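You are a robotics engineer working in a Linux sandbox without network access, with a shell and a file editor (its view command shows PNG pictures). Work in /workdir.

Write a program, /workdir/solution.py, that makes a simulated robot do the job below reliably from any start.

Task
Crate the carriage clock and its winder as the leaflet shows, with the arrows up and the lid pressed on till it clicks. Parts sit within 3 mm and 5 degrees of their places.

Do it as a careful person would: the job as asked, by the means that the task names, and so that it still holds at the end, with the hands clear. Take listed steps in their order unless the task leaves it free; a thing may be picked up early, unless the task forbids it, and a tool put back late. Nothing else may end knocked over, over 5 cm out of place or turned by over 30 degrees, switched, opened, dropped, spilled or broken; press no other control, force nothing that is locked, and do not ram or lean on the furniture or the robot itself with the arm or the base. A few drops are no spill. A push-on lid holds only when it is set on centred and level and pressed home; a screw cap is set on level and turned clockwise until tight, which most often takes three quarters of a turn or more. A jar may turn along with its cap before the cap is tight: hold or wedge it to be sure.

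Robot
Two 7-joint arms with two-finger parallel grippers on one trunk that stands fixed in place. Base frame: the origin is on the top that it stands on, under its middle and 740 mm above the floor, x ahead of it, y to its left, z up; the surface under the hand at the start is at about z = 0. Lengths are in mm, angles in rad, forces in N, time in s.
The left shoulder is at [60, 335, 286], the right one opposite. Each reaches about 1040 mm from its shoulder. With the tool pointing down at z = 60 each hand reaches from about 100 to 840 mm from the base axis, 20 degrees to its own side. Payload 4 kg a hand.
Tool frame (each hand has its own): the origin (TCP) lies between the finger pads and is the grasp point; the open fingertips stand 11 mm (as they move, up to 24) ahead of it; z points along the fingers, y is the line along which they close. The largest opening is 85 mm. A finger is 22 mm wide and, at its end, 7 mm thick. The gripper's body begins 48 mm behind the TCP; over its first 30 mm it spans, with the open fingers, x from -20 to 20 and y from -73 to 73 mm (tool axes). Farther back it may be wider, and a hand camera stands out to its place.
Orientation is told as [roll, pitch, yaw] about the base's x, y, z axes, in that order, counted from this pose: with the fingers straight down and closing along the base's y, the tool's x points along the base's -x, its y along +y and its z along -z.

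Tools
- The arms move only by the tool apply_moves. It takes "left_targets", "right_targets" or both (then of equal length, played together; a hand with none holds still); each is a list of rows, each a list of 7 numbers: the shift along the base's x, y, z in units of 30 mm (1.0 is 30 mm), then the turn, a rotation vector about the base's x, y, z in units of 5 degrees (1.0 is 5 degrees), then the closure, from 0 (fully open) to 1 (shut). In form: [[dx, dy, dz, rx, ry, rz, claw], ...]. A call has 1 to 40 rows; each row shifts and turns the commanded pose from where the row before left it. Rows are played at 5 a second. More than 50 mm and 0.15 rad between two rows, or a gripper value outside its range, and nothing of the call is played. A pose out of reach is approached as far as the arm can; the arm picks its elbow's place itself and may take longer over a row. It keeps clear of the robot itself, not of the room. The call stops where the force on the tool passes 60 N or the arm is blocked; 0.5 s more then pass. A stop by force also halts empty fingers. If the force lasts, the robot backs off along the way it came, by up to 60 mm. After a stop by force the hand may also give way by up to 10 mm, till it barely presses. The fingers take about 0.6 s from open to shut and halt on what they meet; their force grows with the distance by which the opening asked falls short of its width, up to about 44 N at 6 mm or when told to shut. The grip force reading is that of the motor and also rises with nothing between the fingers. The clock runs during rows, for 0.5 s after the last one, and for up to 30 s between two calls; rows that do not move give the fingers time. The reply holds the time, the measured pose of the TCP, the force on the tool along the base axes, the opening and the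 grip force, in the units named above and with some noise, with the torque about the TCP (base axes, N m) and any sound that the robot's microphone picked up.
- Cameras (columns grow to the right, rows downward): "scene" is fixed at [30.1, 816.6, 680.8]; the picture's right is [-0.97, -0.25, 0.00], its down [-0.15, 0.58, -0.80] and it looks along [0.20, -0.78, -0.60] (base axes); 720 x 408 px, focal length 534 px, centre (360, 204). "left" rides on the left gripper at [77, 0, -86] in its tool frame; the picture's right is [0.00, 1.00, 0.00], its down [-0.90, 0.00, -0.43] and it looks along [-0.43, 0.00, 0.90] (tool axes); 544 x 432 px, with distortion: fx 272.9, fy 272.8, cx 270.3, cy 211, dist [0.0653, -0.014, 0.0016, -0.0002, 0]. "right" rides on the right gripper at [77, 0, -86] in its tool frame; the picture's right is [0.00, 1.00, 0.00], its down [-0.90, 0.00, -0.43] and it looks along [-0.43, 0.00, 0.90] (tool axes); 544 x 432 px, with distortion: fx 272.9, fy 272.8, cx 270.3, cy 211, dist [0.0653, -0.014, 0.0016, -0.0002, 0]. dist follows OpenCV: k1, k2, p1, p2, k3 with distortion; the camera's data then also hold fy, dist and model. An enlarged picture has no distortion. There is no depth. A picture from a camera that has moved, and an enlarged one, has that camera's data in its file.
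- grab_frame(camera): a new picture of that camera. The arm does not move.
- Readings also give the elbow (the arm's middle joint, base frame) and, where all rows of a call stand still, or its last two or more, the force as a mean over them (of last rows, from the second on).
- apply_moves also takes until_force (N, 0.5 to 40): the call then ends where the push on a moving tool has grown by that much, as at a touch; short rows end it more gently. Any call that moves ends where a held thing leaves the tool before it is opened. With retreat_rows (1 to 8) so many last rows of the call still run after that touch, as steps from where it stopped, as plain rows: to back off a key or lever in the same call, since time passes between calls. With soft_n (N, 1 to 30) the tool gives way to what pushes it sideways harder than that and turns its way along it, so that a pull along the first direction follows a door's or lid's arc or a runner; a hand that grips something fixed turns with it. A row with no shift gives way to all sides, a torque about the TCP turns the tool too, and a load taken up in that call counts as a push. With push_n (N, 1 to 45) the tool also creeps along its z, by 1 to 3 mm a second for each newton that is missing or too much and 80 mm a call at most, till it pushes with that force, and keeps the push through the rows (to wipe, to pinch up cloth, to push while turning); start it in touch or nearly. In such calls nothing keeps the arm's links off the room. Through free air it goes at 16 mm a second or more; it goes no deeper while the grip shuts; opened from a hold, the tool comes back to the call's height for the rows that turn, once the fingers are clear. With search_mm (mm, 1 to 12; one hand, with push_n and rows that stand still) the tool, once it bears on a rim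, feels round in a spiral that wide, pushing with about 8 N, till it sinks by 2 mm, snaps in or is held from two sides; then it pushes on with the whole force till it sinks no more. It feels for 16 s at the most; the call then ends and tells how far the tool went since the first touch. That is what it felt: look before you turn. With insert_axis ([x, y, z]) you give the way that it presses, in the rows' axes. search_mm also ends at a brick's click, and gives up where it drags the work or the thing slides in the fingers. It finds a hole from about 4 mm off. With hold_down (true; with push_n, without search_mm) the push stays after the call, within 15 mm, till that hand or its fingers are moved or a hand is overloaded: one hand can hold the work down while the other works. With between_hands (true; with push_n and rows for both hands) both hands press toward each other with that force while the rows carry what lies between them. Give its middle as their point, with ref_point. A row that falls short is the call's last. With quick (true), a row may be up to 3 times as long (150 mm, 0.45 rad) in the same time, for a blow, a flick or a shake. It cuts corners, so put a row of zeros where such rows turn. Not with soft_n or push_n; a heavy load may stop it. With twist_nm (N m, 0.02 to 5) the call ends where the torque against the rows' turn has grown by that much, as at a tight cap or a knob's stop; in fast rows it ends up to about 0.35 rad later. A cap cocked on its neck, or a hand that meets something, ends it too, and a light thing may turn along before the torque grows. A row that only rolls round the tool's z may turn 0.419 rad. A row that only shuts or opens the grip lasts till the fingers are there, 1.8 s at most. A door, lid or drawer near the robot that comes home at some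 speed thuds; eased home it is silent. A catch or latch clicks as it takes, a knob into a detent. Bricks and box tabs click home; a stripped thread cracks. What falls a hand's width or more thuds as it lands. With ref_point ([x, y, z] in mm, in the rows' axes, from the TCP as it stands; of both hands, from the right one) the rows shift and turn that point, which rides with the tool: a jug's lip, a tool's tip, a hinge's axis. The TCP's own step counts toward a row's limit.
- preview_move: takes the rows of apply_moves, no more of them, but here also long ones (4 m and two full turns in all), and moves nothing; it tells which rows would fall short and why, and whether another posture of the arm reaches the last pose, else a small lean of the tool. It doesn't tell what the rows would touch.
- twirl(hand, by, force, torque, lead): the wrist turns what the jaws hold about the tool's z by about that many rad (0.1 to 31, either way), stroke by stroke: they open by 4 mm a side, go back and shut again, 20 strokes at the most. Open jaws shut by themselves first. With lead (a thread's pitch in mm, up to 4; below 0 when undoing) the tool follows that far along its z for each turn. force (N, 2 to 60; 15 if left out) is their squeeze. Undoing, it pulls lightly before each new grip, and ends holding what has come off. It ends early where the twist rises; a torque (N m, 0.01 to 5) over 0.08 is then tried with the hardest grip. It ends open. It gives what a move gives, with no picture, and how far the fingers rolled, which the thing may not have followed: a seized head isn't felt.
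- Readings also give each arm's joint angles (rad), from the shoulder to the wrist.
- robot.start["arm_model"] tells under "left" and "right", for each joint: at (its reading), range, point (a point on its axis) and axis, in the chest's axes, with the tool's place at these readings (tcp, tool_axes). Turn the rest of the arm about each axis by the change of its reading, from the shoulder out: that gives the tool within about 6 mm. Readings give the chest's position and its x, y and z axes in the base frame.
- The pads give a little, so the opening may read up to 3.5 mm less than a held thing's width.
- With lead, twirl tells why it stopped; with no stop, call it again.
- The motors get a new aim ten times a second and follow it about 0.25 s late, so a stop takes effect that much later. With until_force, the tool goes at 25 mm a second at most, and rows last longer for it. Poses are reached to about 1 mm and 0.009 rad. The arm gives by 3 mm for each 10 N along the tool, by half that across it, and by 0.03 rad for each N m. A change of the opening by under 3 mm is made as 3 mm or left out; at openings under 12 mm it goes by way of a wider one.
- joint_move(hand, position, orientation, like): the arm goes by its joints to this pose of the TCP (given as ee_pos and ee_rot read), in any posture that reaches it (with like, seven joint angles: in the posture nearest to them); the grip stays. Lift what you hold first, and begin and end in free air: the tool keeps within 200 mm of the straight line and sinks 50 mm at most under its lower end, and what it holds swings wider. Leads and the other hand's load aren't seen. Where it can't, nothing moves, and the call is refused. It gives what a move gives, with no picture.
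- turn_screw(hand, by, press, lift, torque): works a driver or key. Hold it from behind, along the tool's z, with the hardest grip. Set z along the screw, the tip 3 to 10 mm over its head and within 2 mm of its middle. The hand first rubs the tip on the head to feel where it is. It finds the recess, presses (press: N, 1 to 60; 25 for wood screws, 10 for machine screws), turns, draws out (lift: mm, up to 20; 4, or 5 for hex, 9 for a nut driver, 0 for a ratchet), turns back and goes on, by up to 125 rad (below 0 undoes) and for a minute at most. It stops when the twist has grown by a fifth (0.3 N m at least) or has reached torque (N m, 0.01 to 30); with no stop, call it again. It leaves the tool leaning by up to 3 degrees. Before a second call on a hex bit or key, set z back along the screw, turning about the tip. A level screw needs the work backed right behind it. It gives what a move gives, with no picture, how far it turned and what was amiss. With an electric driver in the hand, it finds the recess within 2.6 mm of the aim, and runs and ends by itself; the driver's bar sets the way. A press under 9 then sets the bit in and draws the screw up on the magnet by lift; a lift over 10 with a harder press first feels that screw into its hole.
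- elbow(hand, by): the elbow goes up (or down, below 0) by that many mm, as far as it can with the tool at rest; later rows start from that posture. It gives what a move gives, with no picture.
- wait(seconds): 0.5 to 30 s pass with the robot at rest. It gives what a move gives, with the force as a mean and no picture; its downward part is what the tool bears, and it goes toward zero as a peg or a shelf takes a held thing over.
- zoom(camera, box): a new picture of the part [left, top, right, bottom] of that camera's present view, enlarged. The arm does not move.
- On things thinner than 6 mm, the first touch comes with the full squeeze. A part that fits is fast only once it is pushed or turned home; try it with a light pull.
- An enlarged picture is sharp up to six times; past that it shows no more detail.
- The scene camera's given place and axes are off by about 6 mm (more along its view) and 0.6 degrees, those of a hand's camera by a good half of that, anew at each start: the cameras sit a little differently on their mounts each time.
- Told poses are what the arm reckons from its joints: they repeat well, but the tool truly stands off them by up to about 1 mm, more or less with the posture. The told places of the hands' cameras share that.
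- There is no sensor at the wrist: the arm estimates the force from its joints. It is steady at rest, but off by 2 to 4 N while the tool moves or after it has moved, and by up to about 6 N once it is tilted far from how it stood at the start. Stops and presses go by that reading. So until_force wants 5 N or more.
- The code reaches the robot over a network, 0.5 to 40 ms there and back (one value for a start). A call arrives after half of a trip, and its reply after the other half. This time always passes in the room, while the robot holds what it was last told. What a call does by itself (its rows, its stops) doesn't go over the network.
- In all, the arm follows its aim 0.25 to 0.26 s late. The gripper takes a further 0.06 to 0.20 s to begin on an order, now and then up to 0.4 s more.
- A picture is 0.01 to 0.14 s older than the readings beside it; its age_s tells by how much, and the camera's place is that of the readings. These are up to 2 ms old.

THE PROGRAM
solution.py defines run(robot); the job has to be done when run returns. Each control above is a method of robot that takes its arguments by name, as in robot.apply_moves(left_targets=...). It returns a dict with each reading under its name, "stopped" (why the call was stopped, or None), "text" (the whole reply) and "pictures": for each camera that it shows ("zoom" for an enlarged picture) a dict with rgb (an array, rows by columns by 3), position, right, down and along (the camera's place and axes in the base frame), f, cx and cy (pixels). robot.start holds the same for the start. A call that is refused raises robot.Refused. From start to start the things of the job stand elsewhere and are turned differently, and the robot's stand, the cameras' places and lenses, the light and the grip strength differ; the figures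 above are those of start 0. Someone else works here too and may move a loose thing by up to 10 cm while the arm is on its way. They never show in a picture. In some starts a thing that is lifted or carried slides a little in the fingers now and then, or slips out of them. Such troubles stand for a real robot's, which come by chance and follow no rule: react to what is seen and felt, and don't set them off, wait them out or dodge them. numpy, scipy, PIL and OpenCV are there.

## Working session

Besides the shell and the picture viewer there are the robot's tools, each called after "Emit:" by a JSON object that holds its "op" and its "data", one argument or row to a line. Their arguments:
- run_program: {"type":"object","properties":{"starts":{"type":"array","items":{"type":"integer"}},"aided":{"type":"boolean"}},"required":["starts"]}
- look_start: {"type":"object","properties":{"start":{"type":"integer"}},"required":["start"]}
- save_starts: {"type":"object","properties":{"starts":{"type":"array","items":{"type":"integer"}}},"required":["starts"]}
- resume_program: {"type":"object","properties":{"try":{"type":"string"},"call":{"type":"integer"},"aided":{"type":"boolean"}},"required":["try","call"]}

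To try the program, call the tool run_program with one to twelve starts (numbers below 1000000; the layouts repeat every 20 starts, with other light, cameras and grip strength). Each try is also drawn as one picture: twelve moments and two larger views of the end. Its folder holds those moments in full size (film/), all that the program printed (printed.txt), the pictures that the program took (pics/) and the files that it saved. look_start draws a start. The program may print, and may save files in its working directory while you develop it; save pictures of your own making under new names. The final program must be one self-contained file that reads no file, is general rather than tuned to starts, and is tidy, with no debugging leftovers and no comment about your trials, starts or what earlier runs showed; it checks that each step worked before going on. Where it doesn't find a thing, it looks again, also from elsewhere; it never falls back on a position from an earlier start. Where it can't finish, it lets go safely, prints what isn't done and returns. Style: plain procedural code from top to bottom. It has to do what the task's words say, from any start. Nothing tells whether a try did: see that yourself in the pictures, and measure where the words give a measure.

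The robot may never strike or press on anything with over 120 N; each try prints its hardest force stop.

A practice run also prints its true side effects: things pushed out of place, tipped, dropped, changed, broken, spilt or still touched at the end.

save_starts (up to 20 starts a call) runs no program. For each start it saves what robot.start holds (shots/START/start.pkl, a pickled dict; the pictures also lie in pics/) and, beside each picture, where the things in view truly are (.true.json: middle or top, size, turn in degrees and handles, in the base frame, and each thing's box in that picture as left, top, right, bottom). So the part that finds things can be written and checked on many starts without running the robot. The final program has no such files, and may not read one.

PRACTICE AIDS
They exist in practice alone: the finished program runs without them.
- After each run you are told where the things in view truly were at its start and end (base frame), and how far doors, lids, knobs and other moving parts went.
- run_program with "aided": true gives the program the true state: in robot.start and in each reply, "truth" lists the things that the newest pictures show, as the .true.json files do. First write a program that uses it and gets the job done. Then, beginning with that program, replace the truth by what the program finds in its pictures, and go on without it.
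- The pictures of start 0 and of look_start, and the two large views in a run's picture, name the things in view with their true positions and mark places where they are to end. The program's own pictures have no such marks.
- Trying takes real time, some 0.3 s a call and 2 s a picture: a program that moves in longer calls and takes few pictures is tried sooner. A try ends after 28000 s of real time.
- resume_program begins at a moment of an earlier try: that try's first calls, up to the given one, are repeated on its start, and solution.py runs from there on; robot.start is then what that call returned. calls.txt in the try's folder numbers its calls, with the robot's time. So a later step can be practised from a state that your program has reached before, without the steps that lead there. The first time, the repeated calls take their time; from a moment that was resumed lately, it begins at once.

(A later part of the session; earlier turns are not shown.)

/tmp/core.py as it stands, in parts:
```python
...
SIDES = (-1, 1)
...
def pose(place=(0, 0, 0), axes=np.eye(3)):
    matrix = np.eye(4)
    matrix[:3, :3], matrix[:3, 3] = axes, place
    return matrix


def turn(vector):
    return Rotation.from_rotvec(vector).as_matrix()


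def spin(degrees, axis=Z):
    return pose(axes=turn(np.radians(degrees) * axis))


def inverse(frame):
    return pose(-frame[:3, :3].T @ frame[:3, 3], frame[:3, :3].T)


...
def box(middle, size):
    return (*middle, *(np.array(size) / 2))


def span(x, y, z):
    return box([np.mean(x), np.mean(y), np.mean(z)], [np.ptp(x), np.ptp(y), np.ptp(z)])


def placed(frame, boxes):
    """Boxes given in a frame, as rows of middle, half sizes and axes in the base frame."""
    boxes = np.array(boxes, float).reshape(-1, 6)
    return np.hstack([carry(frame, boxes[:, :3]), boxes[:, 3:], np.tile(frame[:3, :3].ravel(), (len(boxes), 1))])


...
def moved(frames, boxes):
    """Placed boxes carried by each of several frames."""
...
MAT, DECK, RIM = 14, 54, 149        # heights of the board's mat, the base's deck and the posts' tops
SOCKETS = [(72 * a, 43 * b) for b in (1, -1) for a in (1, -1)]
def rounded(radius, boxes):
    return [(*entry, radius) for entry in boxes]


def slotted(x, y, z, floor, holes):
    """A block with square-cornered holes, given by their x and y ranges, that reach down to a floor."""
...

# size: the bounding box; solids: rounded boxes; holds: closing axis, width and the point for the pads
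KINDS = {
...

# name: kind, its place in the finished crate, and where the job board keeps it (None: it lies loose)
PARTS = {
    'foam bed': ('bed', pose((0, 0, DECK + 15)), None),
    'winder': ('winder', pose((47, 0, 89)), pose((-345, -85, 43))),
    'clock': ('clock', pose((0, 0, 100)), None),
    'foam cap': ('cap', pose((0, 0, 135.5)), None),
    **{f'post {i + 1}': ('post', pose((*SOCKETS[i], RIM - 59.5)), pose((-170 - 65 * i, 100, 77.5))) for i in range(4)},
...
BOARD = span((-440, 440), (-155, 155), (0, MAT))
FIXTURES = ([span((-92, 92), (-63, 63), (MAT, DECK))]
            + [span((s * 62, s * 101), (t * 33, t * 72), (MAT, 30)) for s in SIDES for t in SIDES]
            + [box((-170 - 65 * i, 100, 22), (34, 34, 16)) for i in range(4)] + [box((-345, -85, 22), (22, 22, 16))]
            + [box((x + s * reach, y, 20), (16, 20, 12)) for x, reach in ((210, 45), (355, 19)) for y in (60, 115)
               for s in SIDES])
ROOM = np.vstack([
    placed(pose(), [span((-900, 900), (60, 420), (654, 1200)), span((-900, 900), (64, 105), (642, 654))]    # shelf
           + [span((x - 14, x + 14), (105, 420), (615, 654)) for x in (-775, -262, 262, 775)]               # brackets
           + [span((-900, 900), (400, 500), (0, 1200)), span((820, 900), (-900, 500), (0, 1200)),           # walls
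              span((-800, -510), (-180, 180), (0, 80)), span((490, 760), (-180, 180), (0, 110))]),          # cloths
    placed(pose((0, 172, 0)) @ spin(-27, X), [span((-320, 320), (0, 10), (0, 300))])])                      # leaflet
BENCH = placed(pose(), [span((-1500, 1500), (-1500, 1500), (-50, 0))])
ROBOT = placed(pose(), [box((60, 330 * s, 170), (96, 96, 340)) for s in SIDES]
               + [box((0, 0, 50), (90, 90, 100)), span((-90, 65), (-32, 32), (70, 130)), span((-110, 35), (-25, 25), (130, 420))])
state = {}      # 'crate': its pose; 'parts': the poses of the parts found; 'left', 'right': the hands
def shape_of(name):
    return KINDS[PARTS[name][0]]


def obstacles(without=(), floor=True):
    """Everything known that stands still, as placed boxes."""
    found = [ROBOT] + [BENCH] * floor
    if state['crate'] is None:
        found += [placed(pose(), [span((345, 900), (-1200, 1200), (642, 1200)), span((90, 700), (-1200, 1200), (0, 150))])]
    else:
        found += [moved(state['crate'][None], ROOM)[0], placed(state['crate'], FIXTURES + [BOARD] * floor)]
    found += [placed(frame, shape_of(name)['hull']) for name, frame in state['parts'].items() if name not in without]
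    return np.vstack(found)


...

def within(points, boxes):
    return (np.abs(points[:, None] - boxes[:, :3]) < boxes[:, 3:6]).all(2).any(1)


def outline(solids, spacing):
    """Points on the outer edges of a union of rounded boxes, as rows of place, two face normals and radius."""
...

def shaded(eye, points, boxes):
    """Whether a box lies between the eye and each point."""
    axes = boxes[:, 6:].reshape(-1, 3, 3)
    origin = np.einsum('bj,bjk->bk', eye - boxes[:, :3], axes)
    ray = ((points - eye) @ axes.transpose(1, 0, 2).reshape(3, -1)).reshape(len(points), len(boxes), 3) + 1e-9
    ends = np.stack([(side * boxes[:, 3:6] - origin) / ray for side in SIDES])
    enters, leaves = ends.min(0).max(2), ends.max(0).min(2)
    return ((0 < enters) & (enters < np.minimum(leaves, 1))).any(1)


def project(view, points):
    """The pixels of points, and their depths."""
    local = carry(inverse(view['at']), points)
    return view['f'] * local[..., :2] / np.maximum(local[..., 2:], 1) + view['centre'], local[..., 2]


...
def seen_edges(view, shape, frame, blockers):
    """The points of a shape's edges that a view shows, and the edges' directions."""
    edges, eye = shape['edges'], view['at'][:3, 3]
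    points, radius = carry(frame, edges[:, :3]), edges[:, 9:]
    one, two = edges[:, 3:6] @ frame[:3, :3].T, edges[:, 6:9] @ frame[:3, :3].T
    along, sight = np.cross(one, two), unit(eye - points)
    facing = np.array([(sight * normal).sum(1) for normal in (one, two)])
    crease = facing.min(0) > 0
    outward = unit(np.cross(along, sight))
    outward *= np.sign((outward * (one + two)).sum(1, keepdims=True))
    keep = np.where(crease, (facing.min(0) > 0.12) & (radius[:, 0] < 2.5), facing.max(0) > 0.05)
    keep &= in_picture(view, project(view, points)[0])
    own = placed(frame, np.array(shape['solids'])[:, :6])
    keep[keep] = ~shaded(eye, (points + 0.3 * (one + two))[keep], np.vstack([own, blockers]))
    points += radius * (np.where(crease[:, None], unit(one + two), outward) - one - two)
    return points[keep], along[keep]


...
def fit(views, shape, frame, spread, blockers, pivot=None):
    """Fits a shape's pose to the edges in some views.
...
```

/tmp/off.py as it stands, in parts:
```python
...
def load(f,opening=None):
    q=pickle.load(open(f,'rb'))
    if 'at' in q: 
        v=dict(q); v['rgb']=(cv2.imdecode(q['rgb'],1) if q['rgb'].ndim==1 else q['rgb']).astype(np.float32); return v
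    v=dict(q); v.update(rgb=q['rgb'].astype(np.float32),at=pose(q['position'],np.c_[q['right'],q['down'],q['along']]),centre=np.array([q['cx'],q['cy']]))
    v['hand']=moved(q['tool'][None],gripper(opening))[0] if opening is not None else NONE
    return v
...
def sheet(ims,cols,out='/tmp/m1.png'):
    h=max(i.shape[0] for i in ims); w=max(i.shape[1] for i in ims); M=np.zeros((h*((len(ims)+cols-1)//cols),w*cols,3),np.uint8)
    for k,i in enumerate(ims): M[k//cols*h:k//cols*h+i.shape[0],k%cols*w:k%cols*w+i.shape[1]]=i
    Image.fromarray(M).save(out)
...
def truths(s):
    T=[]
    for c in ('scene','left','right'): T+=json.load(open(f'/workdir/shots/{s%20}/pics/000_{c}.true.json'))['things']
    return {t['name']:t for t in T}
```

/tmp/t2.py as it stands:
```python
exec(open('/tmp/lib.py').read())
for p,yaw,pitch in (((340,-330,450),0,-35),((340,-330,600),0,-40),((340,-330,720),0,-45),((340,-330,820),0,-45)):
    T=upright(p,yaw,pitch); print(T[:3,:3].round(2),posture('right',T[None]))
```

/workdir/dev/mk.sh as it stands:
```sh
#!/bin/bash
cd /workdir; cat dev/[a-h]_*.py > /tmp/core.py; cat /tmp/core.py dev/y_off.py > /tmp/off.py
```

View /tmp/m1.png

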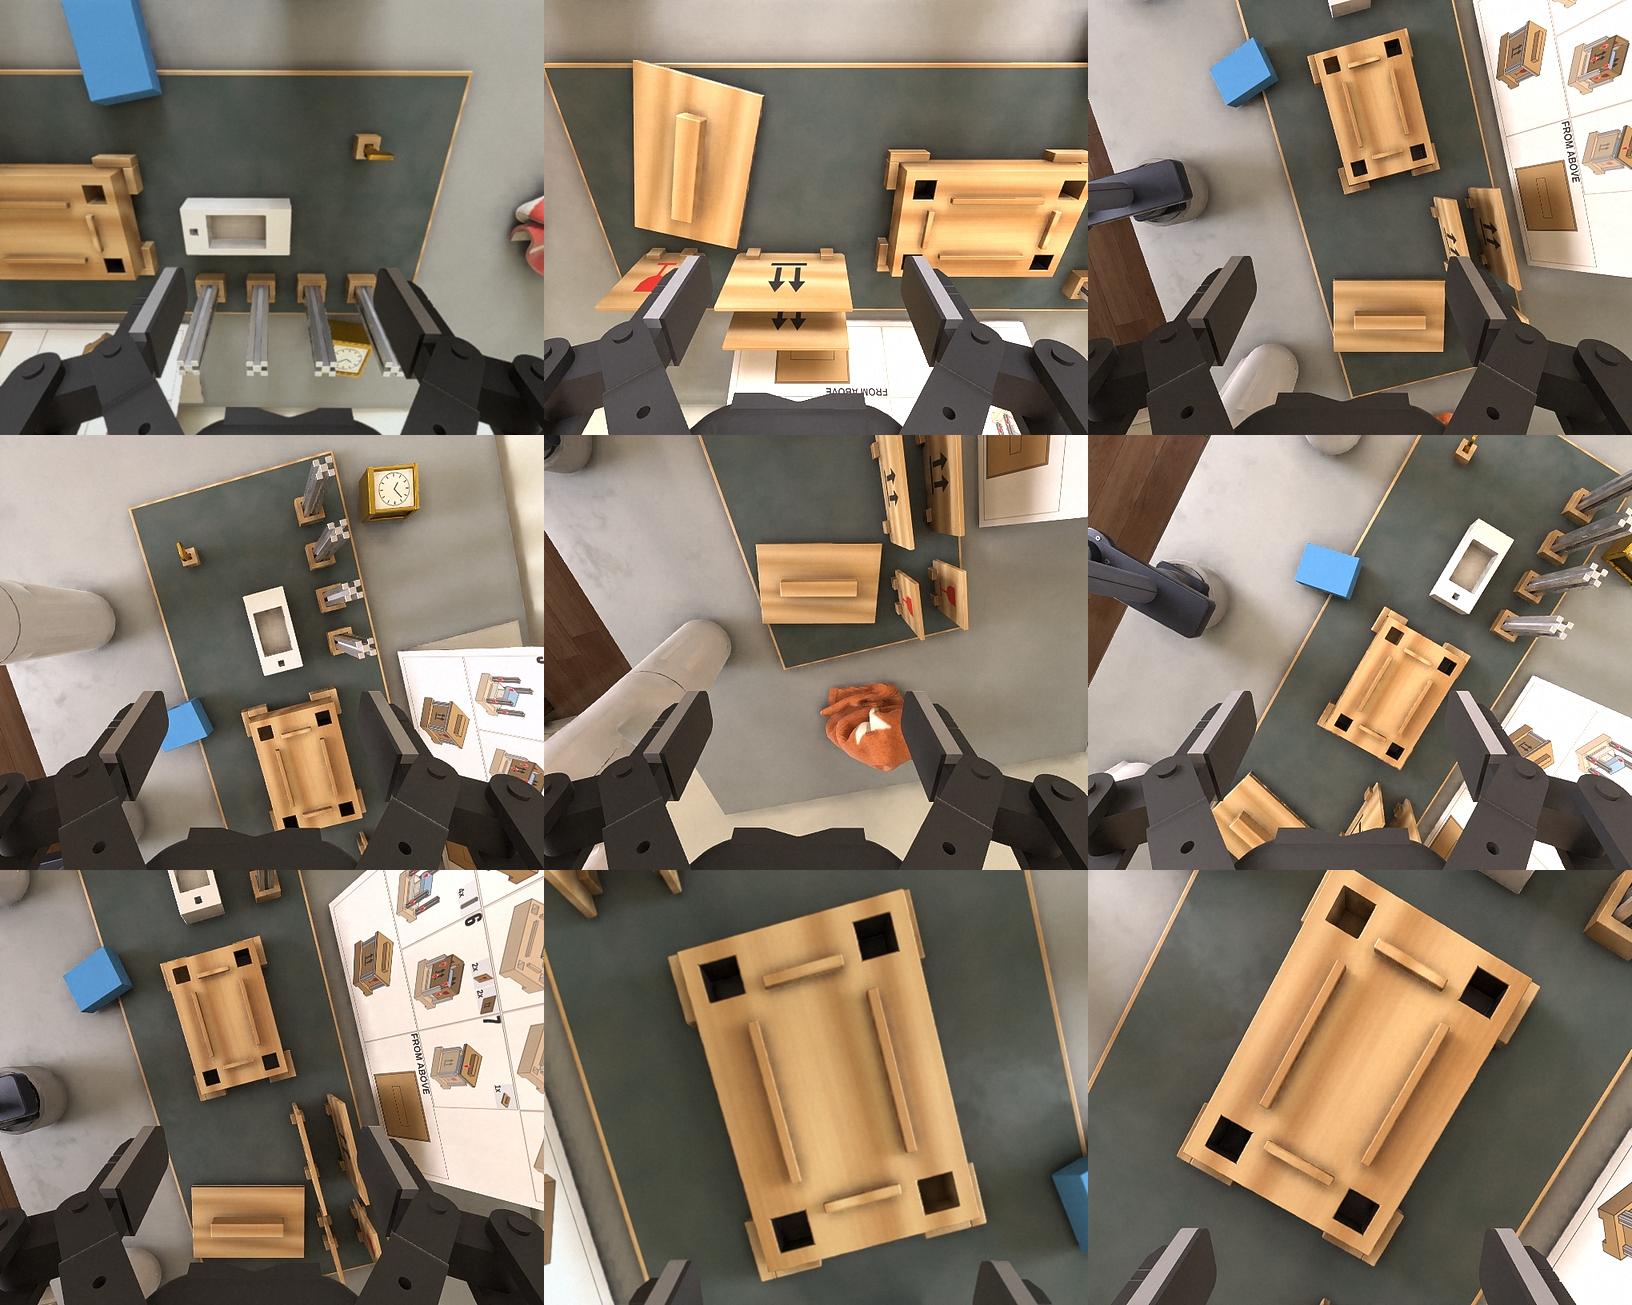

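```bash
cd /workdir; python - <<'E'
import re
p='dev/c_parts.py'; s=open(p).read()
a=s.index("# size: the bounding box;"); b=s.index("# name: kind, its place")
new='''# ranges of log(red / green), log(blue / green) and brightness
WOOD, BRASS = ((0.12, 0.6), (-0.95, -0.22), (30, 300)), ((-0.05, 0.8), (-9, -0.62), (15, 300))
WHITE, BLUE = ((-0.15, 0.22), (-0.33, 0.15), (185, 300)), ((-9, -0.18), (0.03, 9), (30, 300))
STEEL = ((-0.2, 0.22), (-0.3, 0.25), (70, 300))
UPRIGHT, LYING = [pose()], [spin(90 * s, axis) for axis in (X, Y) for s in SIDES]
HALF_TURNS = [pose(), spin(180)]

CASE = (rounded(1.7, [span((-31, 31), (-20, 20), z) for z in ((-36, -31), (28, 33))])
        + rounded(3, [span((a * 24.5, a * 30.5), (b * 13.5, b * 19.5), (-31, 28)) for a in SIDES for b in SIDES])
        + rounded(9, [span((-27, 27), (-17, 17), (-31, 28))]))
HANDLE = rounded(1.3, [span((-12, 12), (10.6, 13.4), (33, 35.8))] + [span((a * 16.6, a * 19.4), (-3, 8), (33, 35.8)) for a in SIDES])

# size: the bounding box; solids: rounded boxes; holds: closing axis, width and the point for the pads;
# rests: the ways it may lie; alike: the turns that leave it as good as before
KINDS = {
    'base': dict(size=(184, 126, 40), tint=WOOD, rests=UPRIGHT, solids=rounded(0.6, slotted(
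        (-92, 92), (-63, 63), (-12, 20), -4, [((x - 10.4, x + 10.4), (y - 10.4, y + 10.4)) for x, y in SOCKETS]))),
    'leaflet': dict(size=(420, 2, 297), tint=WHITE, solids=rounded(0.6, [box((0, 0, 0), (420, 2, 297))])),
    'bed': dict(size=(118, 58, 30), tint=WHITE, rests=UPRIGHT, alike=UPRIGHT,
                holds=[(Y, 58, (x, 0, 5)) for x in (0, -20, 20, -40, 40)],
                solids=rounded(0.6, slotted((-59, 59), (-29, 29), (-15, 15), -5,
                                            [((-32, 32), (-21, 21)), ((42.5, 51.5), (-4.5, 4.5))]))),
    'winder': dict(size=(24, 7, 50), tint=BRASS, rests=LYING[:2], alike=HALF_TURNS,
                   holds=[(Y, 4, (0, 0, 19)), (X, 24, (0, 0, 20))],
                   solids=rounded(0.6, [span((-12, 12), (-2, 2), (11, 25))]) + rounded(3.5, [span((-3.5, 3.5), (-3.5, 3.5), (-25, 5))])),
    'clock': dict(size=(62, 40, 72), tint=BRASS, rests=UPRIGHT * 2 + LYING, alike=UPRIGHT,
                  holds=[(Y, 40, (x, 0, z)) for x in (0, -14, 14) for z in (22, 30)]
                  + [(X, 62, (0, y, z)) for y in (0, -8, 8) for z in (12, 22, 30)], solids=CASE + HANDLE),
    'cap': dict(size=(84, 58, 23), tint=BLUE, rests=UPRIGHT, alike=HALF_TURNS,
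                holds=[(Y, 58, (x, 0, z)) for x in (0, -18, 18) for z in (2, 6)],
                solids=rounded(0.6, [box((0, 0, 0), (84, 58, 23))])),
    'post': dict(size=(20, 20, 119), tint=STEEL, rests=LYING[:1], alike=[spin(90 * k) for k in range(4)],
                 holds=[(axis, 20, (0, 0, z)) for axis in (X, Y) for z in (42, 25)],
                 solids=rounded(0.4, [box((0, 0, 0), (8, 8, 119))]
                                + [box((6.6 * a, 6.6 * b, 0), (6.8, 6.8, 119)) for a in SIDES for b in SIDES])),
    'long panel': dict(size=(134, 5, 94), tint=WOOD, rests=LYING[:1], alike=HALF_TURNS, holds=[(Y, 5, (0, 0, 41))],
                       solids=rounded(0.5, [box((0, 0, 0), (134, 5, 94))])),
    'short panel': dict(size=(76, 5, 94), tint=WOOD, rests=LYING[:1], alike=HALF_TURNS, holds=[(Y, 5, (0, 0, 34))],
                        solids=rounded(0.5, [box((0, 0, 0), (76, 5, 94))])),
    'lid': dict(size=(176, 118, 34), tint=WOOD, rests=UPRIGHT, alike=HALF_TURNS,
                holds=[(Y, 20, (x, 0, z)) for x in (0, -15, 15) for z in (12, 16)],
                solids=rounded(0.6, [span((-88, 88), (-59, 59), (-9, -1)), span((-55, 55), (-10, 10), (-1, 17))])),
}
for shape in KINDS.values():
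    shape.update(hull=[box((0, 0, 0), shape['size'])], edges=outline(shape['solids'], max(shape['size']) / 30))
KINDS['winder']['hull'] = [span((-12, 12), (-2, 2), (5, 25)), span((-3.5, 3.5), (-3.5, 3.5), (-25, 5))]
KINDS['lid']['hull'] = [span((-88, 88), (-59, 59), (-17, -1)), span((-55, 55), (-10, 10), (-1, 17))]
BASE = pose((0, 0, DECK - 20))      # the base in the crate's frame

'''
s=s[:a]+new+s[b:]
# move within/outline to the geometry section
e=open('dev/e_edges.py').read()
a=e.index("def within("); b=e.index("def shaded(")
part=e[a:b]; e=e[:a]+e[b:]
open('dev/e_edges.py','w').write(e)
s=s.replace("# ranges of log(red", part+"# ranges of log(red")
s=s.replace('''ROOM = np.vstack([
    placed(pose(), [span((-900, 900), (60, 420), (654, 1200)), span((-900, 900), (64, 105), (642, 654))]    # shelf
           + [span((x - 14, x + 14), (105, 420), (615, 654)) for x in (-775, -262, 262, 775)]               # brackets
           + [span((-900, 900), (400, 500), (0, 1200)), span((820, 900), (-900, 500), (0, 1200)),           # walls
              span((-800, -510), (-180, 180), (0, 80)), span((490, 760), (-180, 180), (0, 110))]),          # cloths
    placed(pose((0, 172, 0)) @ spin(-27, X), [span((-320, 320), (0, 10), (0, 300))])])                      # leaflet
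''','''ROOM = ([span((-900, 900), (60, 420), (654, 1200)), span((-900, 900), (64, 105), (642, 654))]       # shelf
        + [span((x - 14, x + 14), (105, 420), (615, 654)) for x in (-775, -262, 262, 775)]          # brackets
        + [span((-900, 900), (400, 500), (0, 1200)), span((820, 900), (-900, 500), (0, 1200)),      # walls
           span((-800, -510), (-180, 180), (0, 80)), span((490, 760), (-180, 180), (0, 110))])      # cloths
LEAFLET = pose((0, 248, 132.5)) @ spin(-27, X)      # about where its sheet leans
''')
s=s.replace('''        found += [moved(state['crate'][None], ROOM)[0], placed(state['crate'], FIXTURES + [BOARD] * floor)]
''','''        found += [placed(state['crate'], ROOM + FIXTURES + [BOARD] * floor), state['leaflet']]
''')
open(p,'w').write(s)
E
cat > dev/f_find.py <<'E'


# ---------------------------------------------------------------- finding things

def clues(view, tint, blockers):
    """A reduced copy of a view with maps of its edges by direction, of a tint, and of the blockers' depths."""
    scale = min(0.8 * (view['at'][2, 3] - 20) / view['f'], 1)
    rgb = cv2.GaussianBlur(cv2.resize(view['rgb'], None, fx=scale, fy=scale, interpolation=cv2.INTER_AREA), (0, 0), 0.7)
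    small = dict(view, rgb=rgb, f=view['f'] * scale, centre=(view['centre'] + 0.5) * scale - 0.5)
    down, across = np.gradient(rgb, axis=(0, 1)) / (cv2.blur(rgb.mean(2), (5, 5))[..., None] + 30)
    slopes = [np.linalg.norm(np.cos(a) * down - np.sin(a) * across, axis=2) for a in np.arange(8) * np.pi / 8]
    contrast = np.maximum(slopes - np.roll(slopes, 4, 0) * 1.5, 0)
    small['edges'] = (contrast / (contrast + 0.06)).astype(np.float32)
    red, green, blue = np.log(rgb + 4).transpose(2, 0, 1)
    tinted = np.all([(low < v) & (v < high) for v, (low, high) in zip((red - green, blue - green, rgb.mean(2)), tint)], axis=0)
    tinted = cv2.morphologyEx(tinted.astype(np.uint8), cv2.MORPH_OPEN, np.ones((2, 2)))
    small['tinted'] = cv2.morphologyEx(tinted, cv2.MORPH_CLOSE, np.ones((33, 33)))
    rays = rays_of(small, np.mgrid[:rgb.shape[1]:4, :rgb.shape[0]:4].T + 1.5)
    depth = reach_of(view['at'][:3, 3], rays.reshape(-1, 3), np.vstack([blockers, view['hand']]))
    small['depth'] = cv2.erode(depth.reshape(rays.shape[:2]), np.ones((3, 3)))
    return small


def rays_of(view, pixels):
    return np.insert((pixels - view['centre']) / view['f'], 2, 1, axis=-1) @ view['at'][:3, :3].T


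def likeness(views, shape, frames, blur):
    """How much better than chance the views show a shape's edges and tint at each of some poses."""
    edges = shape['edges'][np.random.default_rng(0).permutation(len(shape['edges']))[:90]].astype(np.float32)
    total = np.zeros(len(frames))
    for view in views:
        local = (inverse(view['at']) @ frames).astype(np.float32)
        points, one, two = (local[:, :3, :3] @ edges[:, k:k + 3].T for k in (0, 3, 6))
        points += local[:, :3, 3:]
        facing = np.minimum((points * one).sum(1), (points * two).sum(1)) < 0
        along = local[:, :3, :3] @ np.cross(edges[:, 3:6], edges[:, 6:9]).T
        along = along[:, :2] * points[:, 2:] - points[:, :2] * along[:, 2:]
        direction = np.rint(np.arctan2(along[:, 1], along[:, 0]) * 8 / np.pi).astype(int) % 8
        strength = np.array([cv2.GaussianBlur(cv2.dilate(v, np.ones((2 * int(blur) + 1,) * 2)), (0, 0), blur) for v in view['edges']])
        for spots, weight in ((points, 1), (0.8 * points + 0.2 * local[:, :3, 3:], 0.5)):
            pixels = view['f'] * spots[:, :2] / np.maximum(spots[:, 2:], 1) + view['centre'][:, None] + 0.5
            column, row = (np.clip(pixels[:, k], 0, view['rgb'].shape[1 - k] - 1).astype(int) for k in (0, 1))
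            seen = facing & (np.abs(pixels - np.stack([column, row], 1)).max(1) < 1) & (spots[:, 2] > 50)
            seen &= spots[:, 2] < view['depth'][row // 4, column // 4]
            values = strength[direction, row, column] - 0.3 if weight == 1 else view['tinted'][row, column] - 0.6
            total += weight * (values * seen).sum(1) / np.maximum(facing.sum(1), 1)
    return total


def resting(shape, frames):
    """Poses shifted up or down so that the shape rests on the bench, on the mat or on the mat's edge."""
    share = np.mgrid[-1:1:9j, -1:1:9j, -1:1:9j].reshape(3, -1).T
    share = share[(np.abs(share) == 1).sum(1) > 1] * shape['size'] / 2
    points = (inverse(state['crate']) @ frames if state['crate'] is not None else frames)[:, :3] @ np.insert(share, 3, 1, 1).T
    on_mat = (np.abs(points[:, :2]) < np.array(BOARD[3:5])[:, None]).all(1) | (state['crate'] is None)
    frames = frames.copy()
    frames[:, 2, 3] += (MAT * on_mat - points[:, 2]).max(1)
    return frames


def search(views, shape, blockers):
    """The likeliest pose of a loose thing in some views, as fit gives it."""
    chance, small = np.random.default_rng(0), [clues(view, shape['tint'], blockers) for view in views]
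    frames = []
    for view in small:
        pixels = np.argwhere(view['tinted'])[:, ::-1]
        rays = rays_of(view, pixels)
        clear = (rays[:, 2] < -0.3) & (view['depth'][tuple(pixels.T[::-1] // 4)] * rays[:, 2] < 45 - view['at'][2, 3])
        if clear.sum() > 30:
            rays = chance.choice(rays[clear], min(4 * clear.sum(), 9000))
            seeds = np.array(shape['rests'])[chance.integers(len(shape['rests']), size=len(rays))]
            seeds[:, :3, :3] = turn(np.outer(chance.uniform(0, 2 * np.pi, len(rays)), Z)) @ seeds[:, :3, :3]
            height = MAT + np.abs(seeds[:, 2, :3]) @ shape['size'] * 0.7
            seeds[:, :3, 3] = view['at'][:3, 3] + rays * ((height - view['at'][2, 3]) / rays[:, 2])[:, None]
            frames.append(resting(shape, seeds))
    if not frames:
        return pose(), 0, 0
    frames = np.concatenate(frames)
    for blur, kept, jitter in ((4, 100, 1), (2.5, 50, 0.6), (1.5, 25, 0.3), (1, 10, 0.15), (0.7, 1, 0)):
        lean = np.arccos(np.abs(frames[:, 2, :3]).max(1).clip(0, 1))
        best = frames[np.argsort(0.1 * len(views) * lean - likeness(small, shape, frames, blur))[:kept]]
        frames = np.repeat(best, 2000 // kept, 0)
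        tipped = chance.random((len(frames), 1)) < 0.5 * (max(shape['size']) < 150)
        frames[:, :3, :3] = turn(jitter * chance.normal(0, 0.13, (len(frames), 3)) * np.where(tipped, 1, Z)) @ frames[:, :3, :3]
        frames[:, :2, 3] += jitter * chance.normal(0, 6, (len(frames), 2))
        frames = np.concatenate([best, resting(shape, frames)])
    return fit(views, shape, best[0], (3, 3, 2, 2, 2, 2), blockers)
E
python - <<'E'
p='/workdir/dev/e_edges.py'; s=open(p).read()
a=s.index("def shaded("); b=s.index("def project(")
s=s[:a]+'''def reach_of(eye, rays, boxes):
    """How many of its own lengths each ray from the eye goes before it enters a box."""
    axes = boxes[:, 6:].reshape(-1, 3, 3)
    origin = np.einsum('bj,bjk->bk', eye - boxes[:, :3], axes)
    rays = (rays @ axes.transpose(1, 0, 2).reshape(3, -1)).reshape(len(rays), len(boxes), 3) + 1e-9
    low, high = ((side * boxes[:, 3:6] - origin) / rays for side in SIDES)
    enters, leaves = np.minimum(low, high).max(2), np.maximum(low, high).min(2)
    return np.where((0 < enters) & (enters < leaves), enters, 1e9).min(1)


'''+s[b:]
s=s.replace("keep[keep] = ~shaded(eye, (points + 0.3 * (one + two))[keep], np.vstack([own, blockers]))","keep[keep] = reach_of(eye, (points + 0.3 * (one + two))[keep] - eye, np.vstack([own, blockers])) > 1")
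open(p,'w').write(s)
E
mv dev/f_find.py dev/ef_find.py; sed -i 's/\[a-h\]_\*.py/[a-h]*_*.py/' dev/mk.sh; export LC_ALL=C; sed -i 's/^cd /export LC_ALL=C; cd /' dev/mk.sh; bash dev/mk.sh; grep -n "^# ---" /tmp/core.py
cat > /tmp/t1.py <<'E'
exec(open('/tmp/off.py').read())
S=pickle.load(open('/workdir/dev/survey.pkl','rb'))
kinds=sys.argv[1].split(','); 
TN={'bed':'foam bed','clock':'carriage clock','cap':'foam cap','lid':'crate lid','base':'crate base'}
for n in (map(int,sys.argv[2].split(',')) if len(sys.argv)>2 else S):
    T=truths(n); V=[dict(v,rgb=v['rgb'].astype(np.float32)) for v in S[n]]
    for kind in kinds:
        state.update(crate=None,parts={})
        blockers=ROBOT
        if kind!='base':
            state['crate']=pose((*T['crate base']['centre'][:2],0))@spin(-90); state['leaflet']=placed(state['crate']@LEAFLET,[box((0,0,0),(600,4,300))])
            state['parts']={k:state['crate']@r for k,(_,g,r) in PARTS.items() if r is not None}
            blockers=np.vstack([ROBOT,placed(state['crate'],FIXTURES),state['leaflet']]+[placed(f,shape_of(k)['hull']) for k,f in state['parts'].items()])
        out=[]; t=time.time(); tr=T[TN[kind]]
        for v in V[:7]:
            F,s,c=search([v],KINDS[kind],blockers)
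            e=np.linalg.norm(F[:2,3]-tr['centre'][:2])
            out.append(f"{'*' if e<12 else ' '}{s:.2f}/{c:3d}/{min(e,99):2.0f}/{np.degrees(np.arccos(np.abs(F[2,:3]).max())):2.0f}" if c else ' '*15)
        print(n,kind,tr['tilt'],'|'.join(out),round((time.time()-t)/7,1))
E
python /tmp/t1.py base,cap,clock,bed,lid 23,27
```

```text
18:# ---------------------------------------------------------------- poses and boxes
114:# ---------------------------------------------------------------- the parts and the room
247:# ---------------------------------------------------------------- the arms
484:# ---------------------------------------------------------------- measuring poses by their edges
605:# ---------------------------------------------------------------- finding things
693:# ---------------------------------------------------------------- looking
765:# ---------------------------------------------------------------- choosing a grasp
23 base 0 *0.94/137/ 3/ 1|*0.98/182/ 2/ 0|*0.96/110/ 2/ 0|*0.98/117/ 1/ 1| 0.48/160/99/ 1|*1.00/148/ 2/ 0|*0.98/124/ 1/ 0 0.6
23 cap 13 *0.98/131/ 1/12|               |*0.97/168/ 1/13|*1.00/ 79/ 3/14|               |*0.99/ 96/ 2/14|*0.99/168/ 1/14 0.5
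23 clock 90 *1.00/134/11/ 4|               |               | 0.83/229/20/17| 0.66/203/99/ 2| 0.73/102/59/ 3|                0.3
23 bed 0 *0.90/187/ 1/ 1| 0.19/ 86/99/ 1| 0.10/175/99/ 0|*1.00/ 98/ 2/ 0| 0.21/182/99/17|*0.88/208/ 2/ 1|*1.00/ 75/ 1/ 2 0.6
23 lid 0  0.45/ 58/99/ 1|*0.98/185/ 1/ 0|*0.99/178/ 2/ 1| 0.47/161/99/ 2|*1.00/152/ 1/ 1| 0.29/127/99/ 2|*0.91/118/ 2/ 0 0.8
27 base 0 *0.96/205/ 1/ 0|*0.99/182/ 3/ 0|*0.98/178/ 3/ 1| 0.48/130/99/ 1|*0.98/153/ 4/ 0|*1.00/148/ 2/ 1|*0.97/130/ 2/ 0 0.7
27 cap 26 *0.80/ 96/ 2/ 5|*0.70/ 81/ 4/13|*0.94/132/ 1/16|*0.94/ 96/ 1/26|*0.46/ 24/ 3/ 1|*0.92/112/ 0/ 1|*0.98/165/ 2/26 0.5
27 clock 0 *0.91/289/ 2/ 3|               |*0.87/214/ 2/ 3|*0.99/108/ 1/ 1| 0.63/259/99/ 1|*0.90/210/ 3/ 3| 0.31/132/99/22 0.4
27 bed 0 *0.96/179/ 0/ 0| 0.36/ 33/99/ 1|*0.86/208/ 2/ 0|*1.00/136/ 1/ 0| 0.45/208/99/31|*0.94/208/ 2/ 0|*1.00/ 68/ 2/ 1 0.4
27 lid 0  0.44/ 64/99/ 1|*0.98/151/ 2/ 1| 0.66/146/99/ 1| 0.40/101/99/ 2|*0.99/155/ 1/ 0| 0.36/ 83/99/ 3|*0.93/154/ 3/ 1 0.4
```

```bash
cd /workdir; python - <<'E'
p='dev/ef_find.py'; s=open(p).read()
a=s.index("def search(")
s=s[:a]+'''def scatter_over(views, shape, rest, chance):
    """Poses of a shape, lying in a given way, wherever the views show its tint."""
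    frames = [np.zeros((0, 4, 4))]
    for view in views:
        pixels = np.argwhere(view['tinted'])[:, ::-1]
        rays, eye = rays_of(view, pixels), view['at'][:3, 3]
        rays = rays[(rays[:, 2] < -0.3) & (eye[2] + view['depth'][tuple(pixels.T[::-1] // 4)] * rays[:, 2] < 45)]
        if len(rays) > 30:
            rays = chance.choice(rays, min(2 * len(rays), 9000))
            seeds = np.tile(rest, (len(rays), 1, 1))
            seeds[:, :3, :3] = turn(np.outer(chance.uniform(0, 2 * np.pi, len(rays)), Z)) @ rest[:3, :3]
            seeds[:, :3, 3] = eye + rays * (MAT + 0.7 * np.abs(rest[2, :3]) @ shape['size'] - eye[2]) / rays[:, 2:]
            frames.append(resting(shape, seeds))
    return np.concatenate(frames)


def search(views, shape, blockers):
    """The likeliest pose of a loose thing in some views, or None if they don't show it."""
    chance, small = np.random.default_rng(0), [clues(view, shape['tint'], blockers) for view in views]
    found = []
    for rest in shape['rests']:
        frames = scatter_over(small, shape, rest, chance)
        if not len(frames):
            return None
        for blur, kept, jitter in ((4, 60, 1), (2.5, 30, 0.6), (1.5, 15, 0.3), (1, 5, 0.15), (0.7, 1, 0)):
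            best = frames[np.argsort(-likeness(small, shape, frames, blur))[:kept]]
            frames = np.repeat(best, 1200 // kept, 0)
            frames[:, :3, :3] = turn(jitter * chance.normal(0, (0.06, 0.06, 0.13), (len(frames), 3))) @ frames[:, :3, :3]
            frames[:, :2, 3] += jitter * chance.normal(0, 6, (len(frames), 2))
            frames = np.concatenate([best, resting(shape, frames)])
        frame, support, _ = fit(views, shape, best[0], (3, 3, 2, 2, 2, 2), blockers)
        found.append((support, likeness(small, shape, frame[None], 0.7)[0] / len(views), frame))
    support, score, frame = max(found, key=lambda entry: entry[0] + entry[1])
    return frame, support, score
'''
open(p,'w').write(s)
p='dev/c_parts.py'; s=open(p).read()
s=s.replace("UPRIGHT, LYING = [pose()], [spin(90 * s, axis) for axis in (X, Y) for s in SIDES]","UPRIGHT, LEANING, LYING = [pose()], [spin(18, X), spin(18, Y)], [spin(90, X), spin(90, Y)]")
s=s.replace("rests=UPRIGHT * 2 + LYING","rests=UPRIGHT + LEANING + LYING").replace("tint=BLUE, rests=UPRIGHT","tint=BLUE, rests=UPRIGHT + LEANING").replace("LYING[:2]","LYING[:1]")
open(p,'w').write(s)
s=open('/tmp/t1.py').read()
s=s.replace("F,s,c=search([v],KINDS[kind],blockers)","F,s,c=search([v],KINDS[kind],blockers) or (pose(),0,0)").replace("{c:3d}","{c*100:3.0f}").replace("if c else","if s>.6 else").replace("{s:.2f}","{s*100:3.0f}").replace("' '*15","' '*14")
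open('/tmp/t1.py','w').write(s)
E
bash dev/mk.sh; (python /tmp/t1.py cap,clock > /tmp/o1 &  python /tmp/t1.py base,bed,lid > /tmp/o2; wait); sort -k2,2 -s /tmp/o1 /tmp/o2
```

```text
21 base 0 * 88/ 47/ 2/ 1|* 87/ 31/ 3/ 2|* 91/ 51/ 2/ 1|* 93/ 36/ 3/ 1|* 93/ 34/ 6/ 1|* 81/ 48/ 4/ 2|* 93/ 61/ 1/ 2 0.6
23 base 0 * 94/ 36/ 5/ 4|* 97/ 50/ 2/ 0|* 96/ 67/ 1/ 1|* 98/ 39/ 2/ 1|              |*100/ 63/ 2/ 1|* 98/ 66/ 1/ 0 0.7
25 base 0 * 94/ 65/ 1/ 0|* 96/ 66/ 2/ 1|* 97/ 63/ 2/ 1|              |* 99/ 46/ 3/ 1|* 96/ 43/ 2/ 1|* 98/ 66/ 2/ 0 0.7
26 base 0               |* 99/ 65/ 0/ 0|* 96/ 61/ 1/ 0|* 97/ 48/ 6/ 1|* 99/ 47/ 2/ 0|* 99/ 62/ 3/ 1|* 99/ 63/ 3/ 0 0.7
27 base 0 * 95/ 54/ 2/ 1|* 99/ 54/ 4/ 1|* 98/ 60/ 3/ 1|              |* 95/ 41/ 6/ 0|* 97/ 60/ 3/ 2|* 97/ 66/ 2/ 0 0.6
30 base 0               |* 79/ 61/ 1/ 0|* 89/ 62/ 1/ 0|*100/ 39/ 1/ 1|* 96/ 31/ 1/ 1|* 99/ 64/ 1/ 0|* 98/ 64/ 0/ 1 0.8
31 base 0 * 84/ 35/ 5/ 3|* 98/ 37/ 2/ 1|* 97/ 52/ 0/ 0|* 97/ 28/ 2/ 3|              |* 97/ 59/ 1/ 0|*100/ 64/ 1/ 0 0.9
33 base 0 *100/ 56/ 1/ 0|* 96/ 53/ 2/ 0|* 97/ 62/ 2/ 0|              |              |*100/ 66/ 1/ 1|* 98/ 68/ 1/ 0 0.6
34 base 0 * 96/ 54/ 3/ 1|* 99/ 61/ 1/ 0|* 97/ 61/ 0/ 1|              |              |* 95/ 59/ 3/ 1|* 96/ 67/ 1/ 0 0.6
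35 base 0   71/ 28/39/ 3|* 99/ 59/ 0/ 0|* 95/ 49/ 2/ 0|* 95/ 57/ 1/ 0|* 98/ 45/ 1/ 1|*100/ 55/ 2/ 0|* 95/ 64/ 1/ 1 0.7
38 base 0 * 90/ 36/ 5/ 3|* 98/ 60/ 0/ 0|* 97/ 67/ 2/ 0|  63/ 34/39/ 4|              |* 99/ 66/ 2/ 1|* 99/ 67/ 2/ 1 0.8
39 base 0 * 90/ 31/ 3/ 3|* 99/ 65/ 1/ 1|* 87/ 58/ 3/ 1|  88/ 27/99/ 5|              |*100/ 65/ 1/ 1|* 95/ 66/ 1/ 0 0.4
21 bed 0 * 91/ 59/ 1/ 1|              |* 97/ 51/ 1/ 2|* 95/ 61/ 1/ 2|              |* 95/ 59/ 3/ 1|* 93/ 48/ 2/ 3 0.6
23 bed 0 * 88/ 55/ 2/ 3|              |  75/ 14/99/24|*100/ 73/ 2/ 2|              |*100/ 54/ 1/ 3|*100/ 30/ 1/ 2 0.7
25 bed 0 *100/ 72/ 1/ 0|              |* 94/ 52/ 3/ 1|* 98/ 65/ 1/ 3|              |*100/ 65/ 1/ 1|*100/ 56/ 2/ 1 0.7
26 bed 0               |  77/  3/99/ 7|* 96/ 50/ 0/ 0|*100/ 71/ 3/ 1|  63/  1/99/ 2|              |*100/ 69/ 4/ 0 0.7
27 bed 0 * 92/ 51/ 0/ 0|              |* 86/ 54/ 2/ 0|*100/ 71/ 1/ 1|              |* 95/ 60/ 2/ 1|*100/ 22/ 2/ 3 0.7
30 bed 0 * 99/ 54/ 1/ 1|  79/  4/41/ 2|*100/ 32/ 1/ 1|*100/ 73/ 1/ 1|              |* 91/ 34/ 1/ 2|* 99/ 68/ 0/ 0 0.8
31 bed 0               |              |              |* 71/ 18/ 7/ 1|              |* 86/ 41/ 2/ 5|*100/ 65/ 1/ 1 0.8
33 bed 0 *100/ 55/ 1/ 0|              |* 93/ 47/ 2/ 0|  70/-13/99/ 2|              |* 97/ 27/ 3/ 4|* 99/ 65/ 1/ 3 0.6
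34 bed 0 * 95/ 68/ 2/ 1|  76/  8/99/11|* 96/ 46/ 2/ 0|*100/ 68/ 1/ 2|  66/  8/99/13|*100/ 67/ 2/ 1|*100/ 60/ 1/ 2 0.6
35 bed 0 * 95/ 58/ 1/ 1|*100/ 21/ 0/ 0|*100/ 54/ 1/ 1|* 96/ 56/ 1/ 0|              |* 96/ 58/ 0/ 1|* 96/ 58/ 1/ 1 1.1
38 bed 0 * 97/ 57/ 1/ 2|              |*100/ 32/ 2/ 0|*100/ 57/ 2/ 1|              |* 96/ 59/ 2/ 1|*100/ 29/ 1/ 3 0.4
39 bed 0 * 97/ 62/ 1/ 1|              |* 95/ 59/ 2/ 0|* 98/ 68/ 2/ 0|              |* 86/ 71/ 1/ 2|*100/ 42/ 1/ 0 0.5
21 cap 10 *100/ 42/ 3/ 3|              |*100/ 45/ 2/ 5|              |*100/ 50/ 1/10|*100/ 56/ 1/10|               0.8
23 cap 13 * 99/ 49/ 1/14|              |* 98/ 57/ 1/13|*100/ 39/ 3/14|              |* 98/ 61/ 2/13|* 99/ 55/ 1/13 0.9
25 cap 10   80/  5/16/21|              |* 91/ 47/ 4/13|*100/ 53/ 3/10|              |* 94/ 58/ 2/ 7|  75/ 14/20/21 0.9
26 cap 16               |  75/  9/20/ 5|* 98/ 57/ 1/16|* 98/ 29/ 7/15|* 98/ 31/ 4/16|* 97/ 54/ 4/16|*100/ 48/ 5/17 1.1
27 cap 26 * 97/ 62/ 1/26|*100/ 39/ 1/27|* 96/ 57/ 1/26|* 94/ 35/ 1/26| 100/ 15/22/19|*100/ 61/ 1/26|* 98/ 58/ 2/26 1.3
30 cap 0 * 99/ 30/ 1/ 4|              |  90/  8/29/25|*100/ 48/ 4/ 9|              |*100/ 66/ 1/ 1|  79/  9/13/ 8 1.2
31 cap 15 * 97/ 48/ 1/13|              |* 96/ 54/ 1/11|*100/ 56/ 1/16|              |*100/ 55/ 1/16|*100/ 53/ 1/16 0.9
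33 cap 17 *100/ 48/ 1/17|* 96/ 44/ 2/16|* 94/ 55/ 1/18|*100/ 52/ 1/18|              |*100/ 54/ 0/17|*100/ 55/ 1/18 1.8
34 cap 0 *100/ 67/ 2/ 0|  67/ 16/19/ 8|*100/ 48/ 2/ 4|* 96/ 52/ 1/ 2|              |*100/ 62/ 2/ 3|* 91/ 37/ 1/ 2 1.2
35 cap 10 *100/ 39/ 2/ 2|              |*100/ 57/ 2/11|*100/ 38/ 6/22|              |*100/ 60/ 1/ 9|* 96/ 44/ 1/ 9 0.7
38 cap 0 *100/ 49/ 2/ 4|*100/ 61/ 2/ 1|*100/ 61/ 2/ 0|  93/  3/16/18|              |*100/ 70/ 2/ 3|* 96/ 55/ 2/ 2 0.5
39 cap 11   64/  2/26/33|              |* 99/ 52/ 1/11|              |              |*100/ 58/ 1/11|* 99/ 55/ 1/11 0.3
21 clock 0 * 89/ 40/ 5/ 7|              |* 88/ 38/ 3/ 7|* 78/ 41/ 3/ 9|  66/-22/99/ 5|* 83/ 33/ 4/ 7|               1.4
23 clock 90   96/ 18/17/ 8|              |              |* 80/ 17/ 2/ 3|  68/  5/99/26|  93/  2/45/ 5|               1.4
25 clock 90               |              |              |* 68/ 25/ 6/12|              |              |               0.4
26 clock 90 * 69/ 29/ 1/ 7|              |  85/ 16/43/28|* 89/ 43/ 3/ 5|  72/  5/99/19|  94/  1/55/19|  80/ -5/99/18 1.8
27 clock 0 * 93/ 44/ 2/ 3|              |* 86/ 38/ 1/ 4|*100/ 44/ 6/10|  64/-22/99/27|* 92/ 45/ 2/ 3|  76/ -2/99/10 2.0
30 clock 0 * 82/ 25/ 2/ 1|              |  77/  6/99/15|* 78/ 42/ 7/17|              |              |* 75/ 31/ 4/ 9 1.6
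31 clock 19   63/  6/29/ 9|              |  87/ -1/99/ 3|* 88/ 33/ 5/14|  62/ 16/99/21|              |               1.4
33 clock 0 * 88/ 22/ 4/ 5|              |* 94/ 34/ 5/ 2|* 98/ 32/ 2/10|  61/-21/99/29|* 84/ 31/ 4/ 1|               1.7
34 clock 90   75/ 15/30/ 8|  84/  0/99/10|  81/  4/99/ 8|* 88/ 30/ 3/ 5|  65/ 17/99/ 8|              |               0.9
35 clock 0 * 86/ 31/ 4/ 1|  73/  2/99/ 5|* 89/ 28/ 2/ 3|* 91/ 33/ 2/ 1|  65/  3/99/32|* 82/ 28/ 3/ 5|* 94/ 37/ 2/ 6 1.0
38 clock 90 * 86/ 23/ 3/ 5|              |              |  91/ 22/25/26|  64/  9/99/25|  81/  2/53/ 8|               0.6
39 clock 18               |              |              |* 74/ 12/ 8/ 9|  71/ -3/99/ 5|              |  64/  1/99/ 9 0.4
21 lid 0               |*100/ 64/ 2/ 1|  64/ 21/99/18|              |*100/ 68/ 0/ 1|* 95/ 34/ 8/ 1|* 85/ 39/ 6/ 5 0.9
23 lid 0               |* 98/ 64/ 1/ 1|* 99/ 65/ 3/ 1|              |*100/ 68/ 1/ 1|              |* 91/ 42/ 2/ 1 0.9
25 lid 0               |* 96/ 39/ 3/ 2|  65/  9/99/ 4|              |* 98/ 60/ 2/ 1|              |  67/ 23/99/14 0.7
26 lid 0               |* 93/ 41/ 2/ 2|              |  69/ 12/99/ 5|*100/ 58/ 1/ 2|* 97/ 37/10/ 3|* 93/ 49/ 7/ 2 0.6
27 lid 0               |* 98/ 64/ 2/ 1|  66/  8/99/ 2|              |* 99/ 60/ 1/ 0|              |* 89/ 48/ 4/ 1 0.6
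30 lid 0               |* 93/ 46/ 2/ 1|* 91/ 57/ 1/ 1|  61/  9/99/11|*100/ 63/ 0/ 2|  61/ 21/99/ 9|* 92/ 59/ 2/ 0 0.7
31 lid 0   64/ 17/99/18|* 98/ 60/ 1/ 1|*100/ 50/ 2/ 0|  79/ 13/99/ 5|*100/ 63/ 1/ 2|* 78/ 38/ 9/ 1|  75/ 21/99/10 0.7
33 lid 0   63/ 13/99/10|* 99/ 61/ 1/ 1|  65/ 20/99/15|              |*100/ 65/ 1/ 1|              |* 81/ 53/ 1/ 1 0.5
34 lid 0               |* 95/ 57/ 1/ 1|  78/ 19/99/ 5|              |* 99/ 65/ 0/ 2|              |  74/ 22/99/ 7 0.8
35 lid 0               |* 94/ 53/ 1/ 1|              |  64/  7/99/13|*100/ 63/ 1/ 2|  80/ 22/99/ 7|  66/ 19/99/ 3 0.7
38 lid 0               |* 93/ 47/ 2/ 7|*100/ 55/ 2/ 1|              |*100/ 67/ 2/ 0|              |  89/ 35/14/ 7 0.4
39 lid 0               |* 86/ 46/ 1/ 2|              |              |*100/ 63/ 2/ 1|              |* 99/ 52/ 4/ 2 0.5
```

```bash
cd /workdir; sed 's/^S=pickle/sol=rounded(1.7,[span((-31,31),(-20,20),(-36,33))]); KINDS["clock"].update(solids=sol,edges=outline(sol,2.4))\nS=pickle/' /tmp/t1.py > /tmp/t2.py; (python /tmp/t2.py clock 21,23,25,26,27,30 > /tmp/o1 &  python /tmp/t2.py clock 31,33,34,35,38,39 > /tmp/o2; wait); cat /tmp/o1 /tmp/o2
cat > /tmp/v2.py <<'E'
exec(open('/tmp/off.py').read())
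S=pickle.load(open('/workdir/dev/survey.pkl','rb'))
ims=[]
for n in S:
    v=S[n][3]; c=project(v,np.array([truths(n)['carriage clock']['centre']]))[0][0].astype(int)
    im=np.pad(v['rgb'],((90,90),(90,90),(0,0)))[c[1]:c[1]+180,c[0]:c[0]+180]
    ims.append(cv2.resize(im,None,fx=2,fy=2,interpolation=cv2.INTER_CUBIC))
sheet(ims,4)
E
python /tmp/v2.py
```

```text
21 clock 0   76/ 39/27/ 2|              |* 81/ 43/ 3/ 9|  85/ 45/22/16|  69/-19/99/ 4|*100/ 40/11/ 7|               1.4
23 clock 90   97/ 23/17/12|              |              |* 96/ 41/ 3/ 1|  83/  7/99/ 8|  90/  5/29/13|               1.0
25 clock 90               |              |              |* 84/ 33/ 1/ 3|              |              |               0.5
26 clock 90 * 96/ 52/ 2/ 0|              |* 92/ 28/ 9/ 6|* 87/ 52/ 5/ 4|  81/ -5/99/29|  64/ -9/99/22|  81/ -5/99/13 2.2
27 clock 0 * 94/ 53/ 3/ 5|              |* 91/ 46/ 3/ 8|*100/ 64/ 5/ 7|  70/-27/99/18|* 96/ 48/ 2/ 6|  65/  2/99/ 6 1.9
30 clock 0 * 91/ 34/ 2/ 4|              |  77/ -2/99/ 1|* 84/ 55/ 7/20|  61/ 18/99/31|              |* 92/ 39/ 9/ 1 1.5
31 clock 19 * 93/ 22/ 2/19|  68/ -3/99/29|  65/ -2/99/11|* 86/ 38/10/ 6|  64/ 13/99/21|              |               1.7
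33 clock 0 * 96/ 36/ 7/ 2|              |* 96/ 49/ 5/ 4|* 96/ 46/ 4/ 8|  67/-22/99/ 2|* 92/ 48/ 2/ 3|               1.3
34 clock 90   83/ 17/26/ 7|  67/ -3/99/ 2|  95/ 12/68/27|*100/ 40/ 2/ 2|  65/ 25/99/11|              |               1.8
35 clock 0 * 99/ 56/ 3/ 0|  86/ -1/99/ 9|* 94/ 52/ 4/ 6|* 87/ 51/ 2/ 2|  67/  1/99/ 6|*100/ 46/ 3/ 2|* 96/ 44/ 3/ 8 2.3
38 clock 90   89/ 31/28/32|              |  77/ 12/99/27|* 98/ 39/ 3/ 5|  64/ 14/99/12|  85/  2/33/ 5|               1.4
39 clock 18               |              |              |* 89/ 31/ 8/19|  81/ -0/99/ 6|              |  64/ -8/99/ 2 1.0
```

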